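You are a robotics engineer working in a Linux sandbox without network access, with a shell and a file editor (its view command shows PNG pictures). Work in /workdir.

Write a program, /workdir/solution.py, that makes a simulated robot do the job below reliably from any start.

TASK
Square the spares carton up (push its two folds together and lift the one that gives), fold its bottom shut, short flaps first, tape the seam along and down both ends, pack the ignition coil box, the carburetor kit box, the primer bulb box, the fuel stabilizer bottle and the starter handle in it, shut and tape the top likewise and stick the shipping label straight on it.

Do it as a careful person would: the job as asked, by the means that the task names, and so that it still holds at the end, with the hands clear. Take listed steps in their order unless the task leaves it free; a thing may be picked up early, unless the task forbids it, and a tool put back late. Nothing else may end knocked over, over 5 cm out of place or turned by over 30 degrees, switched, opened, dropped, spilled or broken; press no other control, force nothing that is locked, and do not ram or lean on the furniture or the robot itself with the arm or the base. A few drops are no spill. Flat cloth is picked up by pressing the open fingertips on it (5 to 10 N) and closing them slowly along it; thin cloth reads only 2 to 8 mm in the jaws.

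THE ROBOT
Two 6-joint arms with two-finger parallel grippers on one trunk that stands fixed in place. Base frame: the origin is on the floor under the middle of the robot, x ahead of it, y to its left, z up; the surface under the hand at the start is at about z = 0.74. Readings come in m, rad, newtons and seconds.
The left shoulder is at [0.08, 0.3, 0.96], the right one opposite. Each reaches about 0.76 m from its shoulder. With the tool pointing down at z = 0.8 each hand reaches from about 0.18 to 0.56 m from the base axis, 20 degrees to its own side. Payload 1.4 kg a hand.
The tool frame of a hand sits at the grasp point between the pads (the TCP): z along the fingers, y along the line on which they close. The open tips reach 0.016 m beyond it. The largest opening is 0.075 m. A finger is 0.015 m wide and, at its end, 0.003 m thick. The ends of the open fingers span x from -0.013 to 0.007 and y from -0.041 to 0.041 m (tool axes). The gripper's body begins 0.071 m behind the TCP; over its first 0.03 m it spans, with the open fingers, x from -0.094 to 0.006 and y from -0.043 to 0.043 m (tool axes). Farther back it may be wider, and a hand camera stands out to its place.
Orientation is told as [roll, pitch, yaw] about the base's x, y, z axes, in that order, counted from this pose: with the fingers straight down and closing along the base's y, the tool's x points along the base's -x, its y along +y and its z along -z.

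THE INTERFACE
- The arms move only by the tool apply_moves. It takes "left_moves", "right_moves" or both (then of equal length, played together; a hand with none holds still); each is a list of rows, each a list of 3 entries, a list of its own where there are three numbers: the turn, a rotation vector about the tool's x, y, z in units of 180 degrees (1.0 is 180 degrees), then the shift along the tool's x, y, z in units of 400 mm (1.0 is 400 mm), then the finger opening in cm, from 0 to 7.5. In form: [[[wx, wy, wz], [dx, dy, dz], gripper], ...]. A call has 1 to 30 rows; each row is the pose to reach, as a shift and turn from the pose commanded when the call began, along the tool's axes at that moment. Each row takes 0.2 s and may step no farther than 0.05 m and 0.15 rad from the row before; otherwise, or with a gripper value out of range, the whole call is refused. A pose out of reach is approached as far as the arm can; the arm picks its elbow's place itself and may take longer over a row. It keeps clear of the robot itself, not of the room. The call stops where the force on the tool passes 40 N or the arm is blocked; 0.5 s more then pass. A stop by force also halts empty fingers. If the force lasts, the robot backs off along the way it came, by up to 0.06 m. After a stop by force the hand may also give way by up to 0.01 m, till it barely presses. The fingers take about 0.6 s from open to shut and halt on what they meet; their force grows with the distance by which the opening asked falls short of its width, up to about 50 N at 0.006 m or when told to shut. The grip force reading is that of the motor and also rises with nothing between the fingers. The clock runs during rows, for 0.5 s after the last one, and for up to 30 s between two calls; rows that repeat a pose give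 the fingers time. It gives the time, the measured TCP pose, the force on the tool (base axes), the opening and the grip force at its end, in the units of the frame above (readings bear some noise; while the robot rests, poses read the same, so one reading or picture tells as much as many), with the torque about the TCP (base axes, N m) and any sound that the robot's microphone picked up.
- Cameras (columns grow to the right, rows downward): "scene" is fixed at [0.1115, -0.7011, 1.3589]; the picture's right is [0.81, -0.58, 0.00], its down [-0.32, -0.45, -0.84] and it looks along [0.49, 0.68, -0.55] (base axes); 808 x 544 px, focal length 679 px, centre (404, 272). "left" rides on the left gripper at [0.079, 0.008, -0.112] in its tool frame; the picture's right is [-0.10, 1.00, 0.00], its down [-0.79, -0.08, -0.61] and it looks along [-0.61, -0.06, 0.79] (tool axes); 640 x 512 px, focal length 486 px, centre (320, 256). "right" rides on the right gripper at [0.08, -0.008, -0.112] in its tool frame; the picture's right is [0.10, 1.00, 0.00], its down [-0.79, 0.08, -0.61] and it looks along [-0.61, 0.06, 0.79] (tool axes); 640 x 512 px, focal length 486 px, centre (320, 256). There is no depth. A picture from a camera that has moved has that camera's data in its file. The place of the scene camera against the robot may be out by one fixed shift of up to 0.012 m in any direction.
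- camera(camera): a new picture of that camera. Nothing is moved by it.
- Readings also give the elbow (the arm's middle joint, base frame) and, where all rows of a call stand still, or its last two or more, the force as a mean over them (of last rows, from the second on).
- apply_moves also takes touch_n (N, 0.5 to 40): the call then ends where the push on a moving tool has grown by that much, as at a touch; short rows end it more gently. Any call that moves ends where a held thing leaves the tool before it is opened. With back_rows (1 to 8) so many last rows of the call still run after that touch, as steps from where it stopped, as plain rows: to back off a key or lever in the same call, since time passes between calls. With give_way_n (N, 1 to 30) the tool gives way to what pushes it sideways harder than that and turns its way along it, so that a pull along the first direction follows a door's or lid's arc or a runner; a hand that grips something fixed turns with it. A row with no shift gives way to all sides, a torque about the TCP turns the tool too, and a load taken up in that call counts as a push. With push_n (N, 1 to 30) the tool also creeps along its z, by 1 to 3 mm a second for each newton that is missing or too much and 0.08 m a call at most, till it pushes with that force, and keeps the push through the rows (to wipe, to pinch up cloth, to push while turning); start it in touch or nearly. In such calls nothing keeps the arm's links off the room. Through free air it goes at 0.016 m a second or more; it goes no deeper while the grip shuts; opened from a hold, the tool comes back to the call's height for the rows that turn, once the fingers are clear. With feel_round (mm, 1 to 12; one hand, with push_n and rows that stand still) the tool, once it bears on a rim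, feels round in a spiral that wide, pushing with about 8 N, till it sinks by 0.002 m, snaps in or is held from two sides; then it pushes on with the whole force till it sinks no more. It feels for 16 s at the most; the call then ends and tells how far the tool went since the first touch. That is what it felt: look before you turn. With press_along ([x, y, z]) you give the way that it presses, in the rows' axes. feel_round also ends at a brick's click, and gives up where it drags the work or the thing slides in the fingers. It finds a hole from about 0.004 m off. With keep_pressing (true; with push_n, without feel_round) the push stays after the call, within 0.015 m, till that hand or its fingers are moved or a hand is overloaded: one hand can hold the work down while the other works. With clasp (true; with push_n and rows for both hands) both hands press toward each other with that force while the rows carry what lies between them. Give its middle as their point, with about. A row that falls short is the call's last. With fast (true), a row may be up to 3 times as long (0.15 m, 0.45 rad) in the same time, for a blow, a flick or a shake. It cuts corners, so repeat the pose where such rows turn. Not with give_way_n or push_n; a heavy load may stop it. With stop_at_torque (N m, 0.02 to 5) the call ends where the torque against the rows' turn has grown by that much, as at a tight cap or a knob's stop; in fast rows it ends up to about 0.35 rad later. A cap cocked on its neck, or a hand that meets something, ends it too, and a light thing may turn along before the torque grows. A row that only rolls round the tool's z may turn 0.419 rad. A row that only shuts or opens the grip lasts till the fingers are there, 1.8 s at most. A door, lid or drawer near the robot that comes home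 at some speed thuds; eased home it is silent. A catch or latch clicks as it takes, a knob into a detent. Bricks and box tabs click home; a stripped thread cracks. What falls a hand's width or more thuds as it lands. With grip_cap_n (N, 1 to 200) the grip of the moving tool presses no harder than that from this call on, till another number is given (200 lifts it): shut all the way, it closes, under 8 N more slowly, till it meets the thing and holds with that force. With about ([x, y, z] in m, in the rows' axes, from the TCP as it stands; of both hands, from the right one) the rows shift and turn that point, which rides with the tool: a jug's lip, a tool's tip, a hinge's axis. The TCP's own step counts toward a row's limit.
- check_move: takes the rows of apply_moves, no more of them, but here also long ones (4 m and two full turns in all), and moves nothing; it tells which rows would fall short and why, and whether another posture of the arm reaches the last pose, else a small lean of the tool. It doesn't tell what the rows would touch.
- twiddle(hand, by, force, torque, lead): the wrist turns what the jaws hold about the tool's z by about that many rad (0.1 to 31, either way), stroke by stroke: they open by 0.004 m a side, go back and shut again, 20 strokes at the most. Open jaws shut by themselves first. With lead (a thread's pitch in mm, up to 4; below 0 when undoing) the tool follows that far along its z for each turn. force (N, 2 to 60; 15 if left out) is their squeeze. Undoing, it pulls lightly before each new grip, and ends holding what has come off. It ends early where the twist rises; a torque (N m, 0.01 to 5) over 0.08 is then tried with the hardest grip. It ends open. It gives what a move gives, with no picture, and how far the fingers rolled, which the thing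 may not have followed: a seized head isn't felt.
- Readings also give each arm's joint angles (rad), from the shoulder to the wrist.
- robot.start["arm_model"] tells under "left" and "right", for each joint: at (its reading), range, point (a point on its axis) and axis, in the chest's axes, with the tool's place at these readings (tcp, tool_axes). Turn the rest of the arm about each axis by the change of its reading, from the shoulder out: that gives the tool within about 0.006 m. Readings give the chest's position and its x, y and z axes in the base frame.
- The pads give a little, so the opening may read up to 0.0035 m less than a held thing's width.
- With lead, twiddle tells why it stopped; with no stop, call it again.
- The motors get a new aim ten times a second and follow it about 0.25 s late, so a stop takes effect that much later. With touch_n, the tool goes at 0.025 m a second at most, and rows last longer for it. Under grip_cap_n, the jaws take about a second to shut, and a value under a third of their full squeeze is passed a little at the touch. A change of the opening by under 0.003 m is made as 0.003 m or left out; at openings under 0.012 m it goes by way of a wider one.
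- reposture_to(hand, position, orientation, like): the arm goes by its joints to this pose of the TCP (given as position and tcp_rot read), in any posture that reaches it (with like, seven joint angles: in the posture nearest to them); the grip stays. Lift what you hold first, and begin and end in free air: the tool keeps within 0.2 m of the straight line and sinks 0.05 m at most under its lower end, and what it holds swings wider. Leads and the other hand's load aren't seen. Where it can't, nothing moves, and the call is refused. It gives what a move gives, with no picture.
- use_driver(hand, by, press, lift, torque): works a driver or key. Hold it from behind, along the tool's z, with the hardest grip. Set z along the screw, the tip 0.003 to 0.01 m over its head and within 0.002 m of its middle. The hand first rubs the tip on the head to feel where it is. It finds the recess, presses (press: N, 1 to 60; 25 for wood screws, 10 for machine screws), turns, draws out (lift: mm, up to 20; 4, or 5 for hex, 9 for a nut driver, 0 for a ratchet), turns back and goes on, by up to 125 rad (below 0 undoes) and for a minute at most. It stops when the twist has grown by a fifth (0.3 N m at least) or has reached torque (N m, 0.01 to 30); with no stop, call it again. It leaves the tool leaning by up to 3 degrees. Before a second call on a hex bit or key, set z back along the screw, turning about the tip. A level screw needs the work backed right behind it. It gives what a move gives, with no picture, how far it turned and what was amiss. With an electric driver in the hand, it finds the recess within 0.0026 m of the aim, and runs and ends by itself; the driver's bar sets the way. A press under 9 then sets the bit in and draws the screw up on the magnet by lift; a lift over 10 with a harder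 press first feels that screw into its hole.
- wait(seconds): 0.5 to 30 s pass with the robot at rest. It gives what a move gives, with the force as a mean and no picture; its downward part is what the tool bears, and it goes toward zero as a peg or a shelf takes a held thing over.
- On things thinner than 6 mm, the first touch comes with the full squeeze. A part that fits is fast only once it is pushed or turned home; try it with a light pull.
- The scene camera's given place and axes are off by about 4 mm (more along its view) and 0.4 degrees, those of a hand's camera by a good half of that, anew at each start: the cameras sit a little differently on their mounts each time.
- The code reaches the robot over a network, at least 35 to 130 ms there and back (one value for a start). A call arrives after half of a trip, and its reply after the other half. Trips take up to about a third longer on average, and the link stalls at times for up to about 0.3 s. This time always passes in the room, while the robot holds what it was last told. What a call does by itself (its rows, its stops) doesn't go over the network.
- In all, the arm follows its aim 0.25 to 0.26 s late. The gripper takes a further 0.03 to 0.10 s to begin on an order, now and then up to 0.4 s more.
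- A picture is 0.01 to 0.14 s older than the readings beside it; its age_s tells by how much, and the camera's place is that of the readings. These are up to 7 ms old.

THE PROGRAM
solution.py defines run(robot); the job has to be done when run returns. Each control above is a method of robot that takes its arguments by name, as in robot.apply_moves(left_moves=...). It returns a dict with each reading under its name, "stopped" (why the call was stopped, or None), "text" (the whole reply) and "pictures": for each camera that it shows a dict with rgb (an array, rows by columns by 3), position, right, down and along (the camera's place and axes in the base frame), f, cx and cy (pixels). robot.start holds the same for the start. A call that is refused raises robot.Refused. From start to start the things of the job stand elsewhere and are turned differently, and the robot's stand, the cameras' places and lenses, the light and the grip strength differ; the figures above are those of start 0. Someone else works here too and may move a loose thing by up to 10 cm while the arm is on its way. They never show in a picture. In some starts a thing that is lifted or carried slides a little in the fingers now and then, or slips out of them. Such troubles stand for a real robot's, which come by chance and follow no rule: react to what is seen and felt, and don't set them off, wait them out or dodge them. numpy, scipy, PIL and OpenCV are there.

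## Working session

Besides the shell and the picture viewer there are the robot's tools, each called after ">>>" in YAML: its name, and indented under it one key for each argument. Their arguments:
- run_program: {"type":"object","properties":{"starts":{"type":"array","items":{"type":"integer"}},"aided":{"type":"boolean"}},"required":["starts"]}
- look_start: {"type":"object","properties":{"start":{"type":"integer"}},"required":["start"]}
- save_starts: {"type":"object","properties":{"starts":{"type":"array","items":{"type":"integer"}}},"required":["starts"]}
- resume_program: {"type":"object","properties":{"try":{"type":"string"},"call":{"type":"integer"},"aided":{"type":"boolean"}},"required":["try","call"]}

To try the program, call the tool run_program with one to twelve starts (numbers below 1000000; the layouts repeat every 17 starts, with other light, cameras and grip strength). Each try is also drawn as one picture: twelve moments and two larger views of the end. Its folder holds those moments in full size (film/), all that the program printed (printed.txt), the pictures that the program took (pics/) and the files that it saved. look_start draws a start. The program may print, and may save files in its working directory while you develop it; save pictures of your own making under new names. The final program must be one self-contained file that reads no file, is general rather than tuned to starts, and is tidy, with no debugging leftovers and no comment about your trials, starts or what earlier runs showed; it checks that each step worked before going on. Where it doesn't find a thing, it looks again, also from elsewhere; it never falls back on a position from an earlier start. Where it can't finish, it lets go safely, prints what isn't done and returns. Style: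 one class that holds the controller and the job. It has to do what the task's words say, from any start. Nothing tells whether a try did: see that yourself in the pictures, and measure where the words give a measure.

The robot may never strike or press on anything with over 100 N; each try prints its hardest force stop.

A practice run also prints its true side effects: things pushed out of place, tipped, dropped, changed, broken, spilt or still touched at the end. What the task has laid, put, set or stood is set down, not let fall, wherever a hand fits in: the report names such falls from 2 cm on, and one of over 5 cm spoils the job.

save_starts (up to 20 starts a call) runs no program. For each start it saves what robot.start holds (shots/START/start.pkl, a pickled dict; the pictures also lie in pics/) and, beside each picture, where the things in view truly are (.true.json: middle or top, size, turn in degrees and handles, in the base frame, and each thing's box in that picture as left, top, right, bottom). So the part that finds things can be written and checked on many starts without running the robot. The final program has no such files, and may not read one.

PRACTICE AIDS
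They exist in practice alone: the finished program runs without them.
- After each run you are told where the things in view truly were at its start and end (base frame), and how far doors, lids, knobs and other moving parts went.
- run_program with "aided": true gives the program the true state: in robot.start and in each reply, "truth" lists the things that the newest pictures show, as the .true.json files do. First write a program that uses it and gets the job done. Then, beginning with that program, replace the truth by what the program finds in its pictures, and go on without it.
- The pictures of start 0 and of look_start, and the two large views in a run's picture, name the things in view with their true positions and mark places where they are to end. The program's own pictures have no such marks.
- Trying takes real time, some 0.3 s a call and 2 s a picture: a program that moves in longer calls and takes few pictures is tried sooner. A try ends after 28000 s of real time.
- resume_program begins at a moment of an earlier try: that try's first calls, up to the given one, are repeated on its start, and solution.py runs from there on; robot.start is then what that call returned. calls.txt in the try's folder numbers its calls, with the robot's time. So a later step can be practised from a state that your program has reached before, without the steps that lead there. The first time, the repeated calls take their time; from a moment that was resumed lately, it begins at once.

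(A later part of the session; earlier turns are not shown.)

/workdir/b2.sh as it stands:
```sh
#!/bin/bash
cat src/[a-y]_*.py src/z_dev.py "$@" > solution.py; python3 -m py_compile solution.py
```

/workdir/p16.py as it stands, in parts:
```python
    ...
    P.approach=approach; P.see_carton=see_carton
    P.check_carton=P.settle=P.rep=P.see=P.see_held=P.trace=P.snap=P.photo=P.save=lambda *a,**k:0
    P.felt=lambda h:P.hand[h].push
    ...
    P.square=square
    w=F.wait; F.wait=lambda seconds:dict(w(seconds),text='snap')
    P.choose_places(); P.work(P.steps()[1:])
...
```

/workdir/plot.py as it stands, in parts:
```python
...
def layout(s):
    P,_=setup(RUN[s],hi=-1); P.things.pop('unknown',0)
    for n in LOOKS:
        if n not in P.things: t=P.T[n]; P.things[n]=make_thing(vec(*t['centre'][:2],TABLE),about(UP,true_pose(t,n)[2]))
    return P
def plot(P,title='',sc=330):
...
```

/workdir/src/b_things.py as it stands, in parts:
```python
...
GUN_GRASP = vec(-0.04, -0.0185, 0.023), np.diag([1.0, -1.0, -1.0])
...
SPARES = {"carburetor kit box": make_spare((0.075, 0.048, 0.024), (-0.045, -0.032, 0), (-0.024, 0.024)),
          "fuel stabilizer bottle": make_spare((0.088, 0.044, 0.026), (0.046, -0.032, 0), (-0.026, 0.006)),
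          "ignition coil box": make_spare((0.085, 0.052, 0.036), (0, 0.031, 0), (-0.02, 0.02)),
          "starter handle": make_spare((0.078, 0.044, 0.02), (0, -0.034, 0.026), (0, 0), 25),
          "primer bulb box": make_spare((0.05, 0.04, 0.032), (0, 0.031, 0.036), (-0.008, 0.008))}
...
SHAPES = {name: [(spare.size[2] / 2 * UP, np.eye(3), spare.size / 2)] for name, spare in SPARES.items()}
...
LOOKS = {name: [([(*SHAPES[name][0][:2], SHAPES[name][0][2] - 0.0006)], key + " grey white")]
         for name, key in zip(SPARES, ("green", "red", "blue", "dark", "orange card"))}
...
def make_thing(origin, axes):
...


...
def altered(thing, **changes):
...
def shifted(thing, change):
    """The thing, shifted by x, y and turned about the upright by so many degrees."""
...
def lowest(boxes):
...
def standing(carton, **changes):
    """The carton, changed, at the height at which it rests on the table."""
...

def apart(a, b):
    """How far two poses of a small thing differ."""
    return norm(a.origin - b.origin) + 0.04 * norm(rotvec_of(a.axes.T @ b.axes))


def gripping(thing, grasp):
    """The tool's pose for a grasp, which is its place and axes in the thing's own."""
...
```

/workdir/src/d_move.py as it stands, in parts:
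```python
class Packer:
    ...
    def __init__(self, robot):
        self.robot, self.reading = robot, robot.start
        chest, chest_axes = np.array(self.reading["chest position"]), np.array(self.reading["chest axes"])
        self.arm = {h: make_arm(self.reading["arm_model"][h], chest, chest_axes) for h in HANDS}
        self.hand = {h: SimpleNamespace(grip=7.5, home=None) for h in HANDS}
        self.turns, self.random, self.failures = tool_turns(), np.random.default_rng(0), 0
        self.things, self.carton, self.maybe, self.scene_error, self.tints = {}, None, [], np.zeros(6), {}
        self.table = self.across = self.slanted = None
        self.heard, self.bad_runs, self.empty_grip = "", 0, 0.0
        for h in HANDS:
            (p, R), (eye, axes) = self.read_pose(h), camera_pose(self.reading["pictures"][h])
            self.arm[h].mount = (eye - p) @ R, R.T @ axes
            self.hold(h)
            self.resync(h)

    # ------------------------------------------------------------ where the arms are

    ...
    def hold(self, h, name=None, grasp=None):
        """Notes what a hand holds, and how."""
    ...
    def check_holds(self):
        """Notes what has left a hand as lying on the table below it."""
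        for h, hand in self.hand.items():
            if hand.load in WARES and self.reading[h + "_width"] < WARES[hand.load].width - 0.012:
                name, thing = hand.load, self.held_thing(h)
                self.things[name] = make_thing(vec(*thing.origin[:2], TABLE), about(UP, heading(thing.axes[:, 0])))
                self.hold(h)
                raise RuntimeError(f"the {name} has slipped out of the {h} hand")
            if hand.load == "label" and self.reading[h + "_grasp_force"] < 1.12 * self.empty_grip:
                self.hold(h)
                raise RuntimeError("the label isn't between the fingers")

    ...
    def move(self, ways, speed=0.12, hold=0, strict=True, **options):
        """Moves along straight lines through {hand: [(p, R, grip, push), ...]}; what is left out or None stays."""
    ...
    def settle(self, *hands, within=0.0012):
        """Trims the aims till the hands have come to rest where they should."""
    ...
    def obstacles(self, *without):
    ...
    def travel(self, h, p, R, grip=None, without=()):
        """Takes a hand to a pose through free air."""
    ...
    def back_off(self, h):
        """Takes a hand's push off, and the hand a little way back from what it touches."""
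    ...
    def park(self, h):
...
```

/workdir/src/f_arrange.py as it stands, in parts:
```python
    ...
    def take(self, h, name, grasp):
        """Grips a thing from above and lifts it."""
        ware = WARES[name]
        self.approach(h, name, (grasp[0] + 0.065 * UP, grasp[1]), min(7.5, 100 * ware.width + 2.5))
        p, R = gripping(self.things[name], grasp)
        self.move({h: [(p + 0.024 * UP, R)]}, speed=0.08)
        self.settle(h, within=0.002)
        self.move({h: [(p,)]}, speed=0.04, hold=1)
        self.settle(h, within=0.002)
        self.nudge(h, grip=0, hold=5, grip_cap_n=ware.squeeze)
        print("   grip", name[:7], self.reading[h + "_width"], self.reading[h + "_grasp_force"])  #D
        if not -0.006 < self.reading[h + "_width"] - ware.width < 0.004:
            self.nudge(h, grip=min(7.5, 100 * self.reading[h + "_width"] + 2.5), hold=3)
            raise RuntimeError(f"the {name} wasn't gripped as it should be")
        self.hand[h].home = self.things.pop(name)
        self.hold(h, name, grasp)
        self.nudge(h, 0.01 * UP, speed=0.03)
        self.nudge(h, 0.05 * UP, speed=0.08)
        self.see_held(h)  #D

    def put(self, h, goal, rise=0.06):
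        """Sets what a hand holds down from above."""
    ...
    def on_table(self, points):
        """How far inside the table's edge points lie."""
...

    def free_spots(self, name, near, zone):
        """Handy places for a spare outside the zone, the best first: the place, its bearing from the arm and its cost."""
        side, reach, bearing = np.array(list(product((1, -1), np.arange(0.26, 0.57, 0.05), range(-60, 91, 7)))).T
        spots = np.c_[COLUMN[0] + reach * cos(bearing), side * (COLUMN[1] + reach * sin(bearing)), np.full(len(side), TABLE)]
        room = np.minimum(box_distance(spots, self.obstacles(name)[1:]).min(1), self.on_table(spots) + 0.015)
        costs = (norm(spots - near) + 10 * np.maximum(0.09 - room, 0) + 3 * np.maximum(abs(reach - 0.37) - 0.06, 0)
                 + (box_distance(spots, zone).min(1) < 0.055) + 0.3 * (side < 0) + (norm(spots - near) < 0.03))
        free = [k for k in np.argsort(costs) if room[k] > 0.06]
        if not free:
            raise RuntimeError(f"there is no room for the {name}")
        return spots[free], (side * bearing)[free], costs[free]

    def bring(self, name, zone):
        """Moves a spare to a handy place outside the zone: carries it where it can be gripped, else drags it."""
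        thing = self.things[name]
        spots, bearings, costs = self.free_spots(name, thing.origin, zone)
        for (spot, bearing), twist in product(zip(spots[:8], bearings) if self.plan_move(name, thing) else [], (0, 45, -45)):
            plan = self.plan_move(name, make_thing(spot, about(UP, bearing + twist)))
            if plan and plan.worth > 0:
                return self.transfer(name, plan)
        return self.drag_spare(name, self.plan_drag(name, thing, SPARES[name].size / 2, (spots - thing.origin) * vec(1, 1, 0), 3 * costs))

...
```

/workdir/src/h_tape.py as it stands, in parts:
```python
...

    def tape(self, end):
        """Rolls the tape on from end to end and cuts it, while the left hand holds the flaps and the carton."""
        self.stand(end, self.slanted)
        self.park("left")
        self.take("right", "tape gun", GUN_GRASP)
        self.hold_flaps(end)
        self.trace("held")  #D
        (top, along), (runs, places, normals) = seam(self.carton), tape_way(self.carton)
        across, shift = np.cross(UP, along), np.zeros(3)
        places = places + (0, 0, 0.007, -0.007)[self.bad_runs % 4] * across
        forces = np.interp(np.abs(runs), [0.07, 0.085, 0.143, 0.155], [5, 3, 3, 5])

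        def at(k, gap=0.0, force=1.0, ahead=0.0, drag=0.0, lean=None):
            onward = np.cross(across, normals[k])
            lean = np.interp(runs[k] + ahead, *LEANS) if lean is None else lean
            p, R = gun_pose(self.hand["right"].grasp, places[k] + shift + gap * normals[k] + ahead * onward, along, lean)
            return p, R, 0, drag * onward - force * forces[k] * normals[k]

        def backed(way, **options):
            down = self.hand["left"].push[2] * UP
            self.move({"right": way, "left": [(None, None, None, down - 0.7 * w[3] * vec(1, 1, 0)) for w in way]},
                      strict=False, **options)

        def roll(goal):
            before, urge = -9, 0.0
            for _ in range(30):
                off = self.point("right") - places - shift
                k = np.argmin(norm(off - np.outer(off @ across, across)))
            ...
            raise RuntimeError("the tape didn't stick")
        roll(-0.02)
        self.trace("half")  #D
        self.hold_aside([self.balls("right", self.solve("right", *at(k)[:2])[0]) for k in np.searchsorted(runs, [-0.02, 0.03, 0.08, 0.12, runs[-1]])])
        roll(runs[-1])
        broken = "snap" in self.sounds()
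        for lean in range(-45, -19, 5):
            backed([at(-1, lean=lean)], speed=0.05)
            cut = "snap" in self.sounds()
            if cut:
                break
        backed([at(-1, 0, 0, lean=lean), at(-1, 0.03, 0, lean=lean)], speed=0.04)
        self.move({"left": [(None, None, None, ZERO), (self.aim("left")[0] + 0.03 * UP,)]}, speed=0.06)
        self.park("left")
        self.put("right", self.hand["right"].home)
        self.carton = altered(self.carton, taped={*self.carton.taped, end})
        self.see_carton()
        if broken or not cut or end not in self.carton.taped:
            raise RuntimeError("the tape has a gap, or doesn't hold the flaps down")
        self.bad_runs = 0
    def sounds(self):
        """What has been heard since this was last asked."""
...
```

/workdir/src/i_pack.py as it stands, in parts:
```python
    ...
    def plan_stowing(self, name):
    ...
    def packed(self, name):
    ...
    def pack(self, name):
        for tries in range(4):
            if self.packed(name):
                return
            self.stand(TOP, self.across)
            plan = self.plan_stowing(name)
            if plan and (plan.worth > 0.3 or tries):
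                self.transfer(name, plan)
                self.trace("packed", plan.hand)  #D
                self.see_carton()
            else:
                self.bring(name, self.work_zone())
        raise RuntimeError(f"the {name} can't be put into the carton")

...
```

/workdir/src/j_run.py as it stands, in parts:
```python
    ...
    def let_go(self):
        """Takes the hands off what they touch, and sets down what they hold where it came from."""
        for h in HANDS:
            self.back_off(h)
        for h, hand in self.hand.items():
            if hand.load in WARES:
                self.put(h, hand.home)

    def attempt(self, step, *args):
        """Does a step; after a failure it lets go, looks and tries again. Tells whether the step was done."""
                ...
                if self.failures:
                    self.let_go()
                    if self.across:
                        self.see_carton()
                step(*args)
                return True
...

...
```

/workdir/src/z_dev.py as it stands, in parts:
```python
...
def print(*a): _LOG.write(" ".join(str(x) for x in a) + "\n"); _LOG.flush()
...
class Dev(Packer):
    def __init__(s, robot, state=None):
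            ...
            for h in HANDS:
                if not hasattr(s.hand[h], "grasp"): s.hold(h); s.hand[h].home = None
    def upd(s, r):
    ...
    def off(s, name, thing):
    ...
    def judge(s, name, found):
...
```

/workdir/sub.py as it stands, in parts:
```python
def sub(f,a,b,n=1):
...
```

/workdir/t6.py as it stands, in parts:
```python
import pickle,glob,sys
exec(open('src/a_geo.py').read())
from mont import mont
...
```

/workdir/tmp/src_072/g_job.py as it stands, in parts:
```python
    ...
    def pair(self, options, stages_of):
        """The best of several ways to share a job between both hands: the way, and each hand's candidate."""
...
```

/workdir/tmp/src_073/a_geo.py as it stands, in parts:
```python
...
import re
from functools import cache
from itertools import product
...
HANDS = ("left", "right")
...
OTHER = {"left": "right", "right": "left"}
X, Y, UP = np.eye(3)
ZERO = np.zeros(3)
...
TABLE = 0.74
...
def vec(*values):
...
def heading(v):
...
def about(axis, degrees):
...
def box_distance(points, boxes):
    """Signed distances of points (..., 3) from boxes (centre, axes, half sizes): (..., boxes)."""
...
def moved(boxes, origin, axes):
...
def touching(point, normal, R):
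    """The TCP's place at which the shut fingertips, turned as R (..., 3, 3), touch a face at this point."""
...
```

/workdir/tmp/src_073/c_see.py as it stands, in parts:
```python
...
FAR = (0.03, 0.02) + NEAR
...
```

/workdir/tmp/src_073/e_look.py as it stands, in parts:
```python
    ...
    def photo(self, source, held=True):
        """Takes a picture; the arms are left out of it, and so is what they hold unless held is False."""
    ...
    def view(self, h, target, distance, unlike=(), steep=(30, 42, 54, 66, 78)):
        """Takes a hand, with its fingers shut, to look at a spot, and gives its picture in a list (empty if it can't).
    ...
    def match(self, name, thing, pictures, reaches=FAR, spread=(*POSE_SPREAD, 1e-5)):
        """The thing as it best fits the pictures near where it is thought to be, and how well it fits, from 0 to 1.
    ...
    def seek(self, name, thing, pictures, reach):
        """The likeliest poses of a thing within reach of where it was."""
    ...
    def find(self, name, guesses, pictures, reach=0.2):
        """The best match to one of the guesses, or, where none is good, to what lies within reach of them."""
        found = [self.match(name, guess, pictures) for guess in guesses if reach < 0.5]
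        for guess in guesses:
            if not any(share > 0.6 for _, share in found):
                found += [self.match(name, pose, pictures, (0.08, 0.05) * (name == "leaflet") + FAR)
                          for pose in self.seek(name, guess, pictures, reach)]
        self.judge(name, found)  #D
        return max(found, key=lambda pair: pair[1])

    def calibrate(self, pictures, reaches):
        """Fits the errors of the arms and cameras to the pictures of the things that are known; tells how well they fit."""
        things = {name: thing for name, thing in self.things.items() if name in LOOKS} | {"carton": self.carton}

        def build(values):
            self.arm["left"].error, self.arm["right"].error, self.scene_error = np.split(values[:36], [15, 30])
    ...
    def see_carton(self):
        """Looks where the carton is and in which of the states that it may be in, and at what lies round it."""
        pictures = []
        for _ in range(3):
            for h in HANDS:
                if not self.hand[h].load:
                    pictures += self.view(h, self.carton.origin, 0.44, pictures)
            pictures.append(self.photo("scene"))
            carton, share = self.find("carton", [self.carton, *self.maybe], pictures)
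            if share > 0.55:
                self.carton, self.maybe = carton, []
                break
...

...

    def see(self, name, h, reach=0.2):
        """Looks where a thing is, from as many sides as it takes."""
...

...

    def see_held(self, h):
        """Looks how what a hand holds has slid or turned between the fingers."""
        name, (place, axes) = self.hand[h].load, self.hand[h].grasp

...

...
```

```bash
cd /workdir; grep -h -B1 -E "== packed" runs/073_start{0,1,2,9,13}/log.txt | grep " pt " | sed -E 's/.* e (\[[^]]*\]).*/\1/' | tr -s ' ' | paste -sd' '; cat > ed.py <<'E'
from sub import sub
sub('b_things.py','''def apart(a, b):''','''def lying(name, spot, axes, floor=TABLE):
    """A thing that is turned so and rests on a floor, with its origin over the spot."""
    return make_thing(vec(*spot[:2], floor - lowest(moved(SHAPES[name], ZERO, axes))), axes)


def twins(name, thing):
    """The poses in which a spare looks much as in this one."""
    flipped = altered(thing, origin=thing.origin + thing.axes @ (0.024 * Y * (name == "starter handle")))
    return [shifted(thing, (0, 0, 90)), shifted(flipped, (0, 0, 180))] * bool(name in SPARES and thing.axes[2, 2] > 0.5)


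def apart(a, b):''')
sub('e_look.py','''        """The best match to one of the guesses, or, where none is good, to what lies within reach of them."""
        found = [self.match(name, guess, pictures) for guess in guesses if reach < 0.5]
        for guess in guesses:
            if not any(share > 0.6 for _, share in found):
                found += [self.match(name, pose, pictures, (0.08, 0.05) * (name == "leaflet") + FAR)
                          for pose in self.seek(name, guess, pictures, reach)]
        self.judge(name, found)  #D
        return max(found, key=lambda pair: pair[1])
''','''        """The best match to one of the guesses, or, where none is good, to what lies within reach of them."""
        def likeliest():
            """A match that is tried later has to be clearly better."""
            return reduce(lambda old, new: new if new[1] > old[1] + 0.02 else old, found)

        found = [self.match(name, guess, pictures) for guess in guesses if reach < 0.5]
        for guess in guesses:
            if not found or likeliest()[1] < (0.6 if name == "carton" else 0.7):
                found += [self.match(name, pose, pictures, (0.08, 0.05) * (name == "leaflet") + FAR)
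                          for pose in self.seek(name, guess, pictures, reach)]
        found += [self.match(name, twin, pictures) for twin in twins(name, likeliest()[0])]
        self.judge(name, found)  #D
        return likeliest()
''')
sub('a_geo.py','from functools import cache','from functools import cache, reduce')
sub('e_look.py','''        pictures = []
        for _ in range(3):
            for h in HANDS:
                if not self.hand[h].load:
                    pictures += self.view(h, self.carton.origin, 0.44, pictures)
            pictures.append(self.photo("scene"))
            carton, share = self.find("carton", [self.carton, *self.maybe], pictures)
''','''        pictures = []
        for tips in ((), (), (90, 180, 270)):
            for h in HANDS:
                if not self.hand[h].load:
                    pictures += self.view(h, self.carton.origin, 0.44, pictures)
            pictures.append(self.photo("scene"))
            tipped = [standing(self.carton, axes=self.carton.axes @ about(X, tip)) for tip in tips if self.carton.skew > 75]
            carton, share = self.find("carton", [self.carton, *self.maybe, *tipped], pictures)
''')
s=open('src/e_look.py').read(); i=s.index('    def see(self'); j=s.index('    def see_held')
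s=s[:i]+'''    def see(self, name, h):
        """Looks where a thing is on the table and on which of its sides it lies, from as many places as it takes."""
        old, pictures = self.things[name], []
        ways = [old.axes] + [about(axis, angle) for axis, angle in ((X, 0), (X, -90), (Y, -90))] * (name in SPARES)
        guesses = [lying(name, old.origin, axes) for axes in ways]
        for distance, count, reach, least in ((0.3, 1, 0.2, 0.7), (0.42, 4, 0.2, 0.65), (0.3, 4, 0.2, 0.45), (0.5, 4, 0.7, 0.5)):
            target = old.origin if distance > 0.3 or not pictures or share < 0.35 else thing.origin
            pictures += self.view(h, vec(*target[:2], TABLE), distance, pictures) + [self.photo("scene")]
            thing, share = self.find(name, guesses[:count], pictures, reach)
            if share > least and self.on_table(thing.origin) > -0.02:
                self.things[name] = thing
                return thing
        raise RuntimeError(f"the {name} isn't to be seen")

    def approach(self, h, name, grasp, grip):
        """Takes a hand to a pose that is given in a thing's axes, and makes sure from there where the thing lies."""
        old = self.things[name]
        self.travel(h, *gripping(old, grasp), grip)
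        pictures = [self.photo(h)]
        (thing, share), *others = [self.match(name, pose, pictures, spread=(0.008, 0.008, 8, 0.006)) for pose in [old] + twins(name, old)]
        print("   approach", name[:7], self.off(name, old), "->", self.off(name, thing), "dz %.0f" % (1e3 * (thing.origin[2] - TABLE)), round(share, 2), thing.seen, [round(o[1], 2) for o in others])  #D
        if share > max([0.6] + [other - 0.15 for _, other in others]) and apart(thing, old) < 0.015:
            self.things[name] = thing
        elif apart(self.see(name, h), old) < 0.015:
            self.travel(h, *gripping(self.things[name], grasp), grip)
        else:
            raise RuntimeError(f"the {name} wasn't where it had been")

'''+s[j:]
s=s.replace('''    def see_held(self, h):
''','''    def see_held(self, h):  #D[
''').rstrip('\n')+'  #D]\n'
open('src/e_look.py','w').write(s)
sub('d_move.py','''                self.things[name] = make_thing(vec(*thing.origin[:2], TABLE), about(UP, heading(thing.axes[:, 0])))
''','''                self.things[name], self.fallen = lying(name, thing.origin, about(UP, heading(thing.axes[:, 0]))), (name, h)
''')
sub('d_move.py','self.heard, self.bad_runs, self.empty_grip = "", 0, 0.0','self.heard, self.bad_runs, self.empty_grip = "", 0, 0.0\n        self.fallen, self.homes, self.sealed = None, {}, set()')
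sub('d_move.py','SimpleNamespace(grip=7.5, home=None)','SimpleNamespace(grip=7.5)')
sub('f_arrange.py','''        self.hand[h].home = self.things.pop(name)
''','''        self.homes.setdefault(name, self.things.pop(name))
''')
sub('f_arrange.py','''        self.hold(h)
        self.things[name] = make_thing(goal.origin + (lowest(moved(SHAPES[name], ZERO, goal.axes))) * UP,
                                       about(UP, heading(goal.axes[:, 0])))
''','''        self.hold(h)
        del self.homes[name]
        self.things[name] = lying(name, goal.origin, about(UP, heading(goal.axes[:, 0])), lowest(moved(SHAPES[name], goal.origin, goal.axes)))
''')
sub('f_arrange.py','''        self.see_held(h)
        if rise''','''        self.see_held(h)  #D
        if rise''')
sub('f_arrange.py','''    def free_spots(self''','''    def topple(self, name):
        """Pushes a spare that stands on a narrow side over, so that it lies flat."""
        thing, boxes = self.things[name], self.obstacles(name)
        body = moved(SHAPES[name], thing.origin, thing.axes)
        top, middle = max(((c[2] + np.abs(R[2]) @ half, c) for c, R, half in body), key=lambda pair: pair[0])
        height, thickness = top - TABLE, SPARES[name].size[2]

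        def poses(side, gap, R):
            normal = side * thing.axes[:, 2]
            return touching(vec(*middle[:2], top - 0.009) + (thickness / 2 + gap) * normal, normal, R), R

        def stages_of(option, h):
            landing = vec(*middle[:2], TABLE + 0.01) - option[h] * (thickness + height) / 2 * thing.axes[:, 2]
            return ([(*poses(option[h], 0.015, self.turns), boxes, body), (*poses(option[h], -0.6 * height, self.turns), boxes, ())],
                    2 + 2 * self.turns[:, 2, 2] + (box_distance(landing, boxes[1:]).min() < height / 2) + (option[h] < 0) / 5)

        found, _ = self.share([{h: side} for h in HANDS for side in (1, -1)], stages_of)
        if found is None:
            raise RuntimeError(f"the {name} can't be laid flat")
        (h, side), = found[0].items()
        R = self.turns[found[1][h]]
        self.park(OTHER[h])
        self.travel(h, *poses(side, 0.015, R), 0)
        self.settle(h, within=0.002)
        self.move({h: [poses(side, -0.6 * height, R)]}, speed=0.03)
        self.back_off(h)
        self.things[name] = lying(name, middle - side * (thickness + height) / 2 * thing.axes[:, 2], np.eye(3))
        self.see(name, h)

    def free_spots(self''')
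sub('f_arrange.py','''        thing = self.things[name]
        spots, bearings, costs''','''        thing = self.things[name]
        if thing.axes[2, 2] < 0.5:
            return self.topple(name)
        spots, bearings, costs''')
sub('i_pack.py','plan = self.plan_stowing(name)','plan = self.things[name].axes[2, 2] > 0.5 and self.plan_stowing(name)')
sub('i_pack.py','for tries in range(4):','for tries in range(5):')
sub('j_run.py','self.put(h, hand.home)','self.put(h, self.homes[hand.load])')
sub('j_run.py','''                    self.let_go()
                    if self.across:
                        self.see_carton()
''','''                    self.recover()
''')
sub('j_run.py','''    def attempt(self''','''    def recover(self):
        """Lets go, and looks at the carton and for what has fallen. What fell over the carton and isn't beside it lies in it."""
        self.let_go()
        if self.across:
            self.see_carton()
        if self.fallen:
            name, h = self.fallen
            try:
                self.see(name, h)
            except RuntimeError:
                if name not in SPARES or not self.packed(name):
                    raise
            if name in SPARES:
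                del self.homes[name]
            self.fallen = None

    def attempt(self''')
sub('h_tape.py','''    def tape(self, end):
        """Rolls the tape on from end to end and cuts it, while the left hand holds the flaps and the carton."""
''','''    def tape(self, end):
        """Tapes a seam, puts the gun back and looks whether the flaps stay down."""
        if end not in self.sealed:
            self.roll_tape(end)
        self.park("left")
        if "tape gun" in self.homes:
            if not self.hand["right"].load:
                self.take("right", "tape gun", GUN_GRASP)
            self.put("right", self.homes["tape gun"])
        self.see_carton()
        if end not in self.sealed or end not in self.carton.taped:
            self.sealed.discard(end)
            raise RuntimeError("the tape has a gap, or doesn't hold the flaps down")
        self.bad_runs = 0

    def roll_tape(self, end):
        """Rolls the tape on from end to end and cuts it, while the left hand holds the flaps and the carton.

        The tape rips off the roll as long as it is being laid, and it snaps where it ends."""
''')
sub('h_tape.py','''            cut = "snap" in self.sounds()
            if cut:
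                break
''','''            if "snap" in self.sounds():
                self.sealed |= set() if broken else {end}
                break
        self.carton = altered(self.carton, taped={*self.carton.taped, end})
''')
sub('h_tape.py','''        self.park("left")
        self.put("right", self.hand["right"].home)
        self.carton = altered(self.carton, taped={*self.carton.taped, end})
        self.see_carton()
        if broken or not cut or end not in self.carton.taped:
            raise RuntimeError("the tape has a gap, or doesn't hold the flaps down")
        self.bad_runs = 0
''','')
sub('z_dev.py','''s.hold(h); s.hand[h].home = None''','s.hold(h)')
sub('/workdir/p16.py',"P.check_carton=P.settle","P.check_label=P.check_carton=P.settle")
sub('/workdir/p16.py',"    w=F.wait; F.wait=lambda seconds:dict(w(seconds),text='snap')","    import itertools; snd=itertools.cycle(['rip','','snap']); P.sounds=lambda:next(snd); F.r['right_grasp_force']=0")
sub('/workdir/plot.py',"    for n in LOOKS:\n","    P.things['starter handle']=shifted(P.things['starter handle'],(0,0,-90)) if 'starter handle' in P.things else None\n    P.things={k:v for k,v in P.things.items() if v}\n    for n in LOOKS:\n")
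E
python3 ed.py && ./b2.sh e32.py && ./p16.sh 0 1 2 3 4 5 6 7 8 9 10 11 12 13 14 16
```

```text
[-2.9 4. -0.5] [-0.3 0. -0.3] [-4.4 1.6 0.2] [-3.2 -0.8 -0.8] [-2.3 1.4 -2.5] [-1.2 2.3 -1.5] [-0.4 2.1 -1.3] [ 1.5 -2.5 4.5] [-0.7 0.4 2.3] [ 1.4 0. -3.3] [-2.6 2.3 -5. ] [-4.5 1.5 -5.1] [ 1.9 -1.9 2.2] [ 0.6 -1.3 0.5] [-1.5 1.1 -1.1] [-1.8 1.4 -0.1] [-1.6 0.3 -0. ] [-0.4 -0.9 3.6] [ 0.4 -1.7 2.3] [ 0.1 -0.6 2.3] [-3.6 1.8 -3.1] [-4.3 -3.4 -6.1] [-1.9 0.6 0.3] [ 0.9 -0.7 1.3] [ 1.1 -0.3 0.5]
0 t 891.6 cpu 32
2 t 854.5 cpu 29
4 t 870.4 cpu 28
6 t 869.7 cpu 31
8 t 857.0 cpu 32
10 t 865.1 cpu 35
12 t 883.4 cpu 36
14 t 890.5 cpu 28
1 t 856.1 cpu 34
3 t 900.2 cpu 32
5 t 893.4 cpu 35
7 t 884.8 cpu 30
9 t 877.8 cpu 24
11 t 845.6 cpu 24
13 t 912.1 cpu 30
16 t 820.8 cpu 20
```

```bash
cd /workdir && ls && wc -l src/*.py solution.py
```

```text
__pycache__
b.sh
b2.sh
dat.py
e1.py
e10.py
e11.py
e12.py
e12b.py
e13.py
e14.py
e14b.py
e15.py
e16.py
e17.py
e18.py
e19.py
e2.py
e20.py
e21.py
e22.py
e23.py
e24.py
e25.py
e26.py
e27.py
e28.py
e29.py
e3.py
e30.py
e31.py
e32.py
e4.py
e5.py
e6.py
e7.py
e8.py
e9.py
ed.py
f12.py
fake.py
fk.py
geo.py
kin.py
la.sh
lay.py
lg.sh
lib.py
m.sh
mont.py
p1.py
p10.py
p11.py
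p12.py
p13.py
p14.py
p15.py
p16.py
p16.sh
p17.py
p18.py
p19.py
p2.py
p20.py
p21.py
p22.py
p23.py
p24.py
p3.py
p4.py
p5.py
p6.py
p7.py
p8.py
p9.py
pics
plot.py
pv.py
runs
shots
solution.py
src
start0
sub.py
t1.py
t2.py
t3.py
t3b.py
t4.py
t5.py
t6.py
tmp
tp.py
v
vis.py
   212 src/a_geo.py
   208 src/b_things.py
   231 src/c_see.py
   376 src/d_move.py
   275 src/e_look.py
   271 src/f_arrange.py
   104 src/f_square.py
   213 src/g_job.py
   115 src/h_tape.py
   119 src/i_pack.py
    66 src/j_run.py
   113 src/z_dev.py
  2308 solution.py
  4611 total
```

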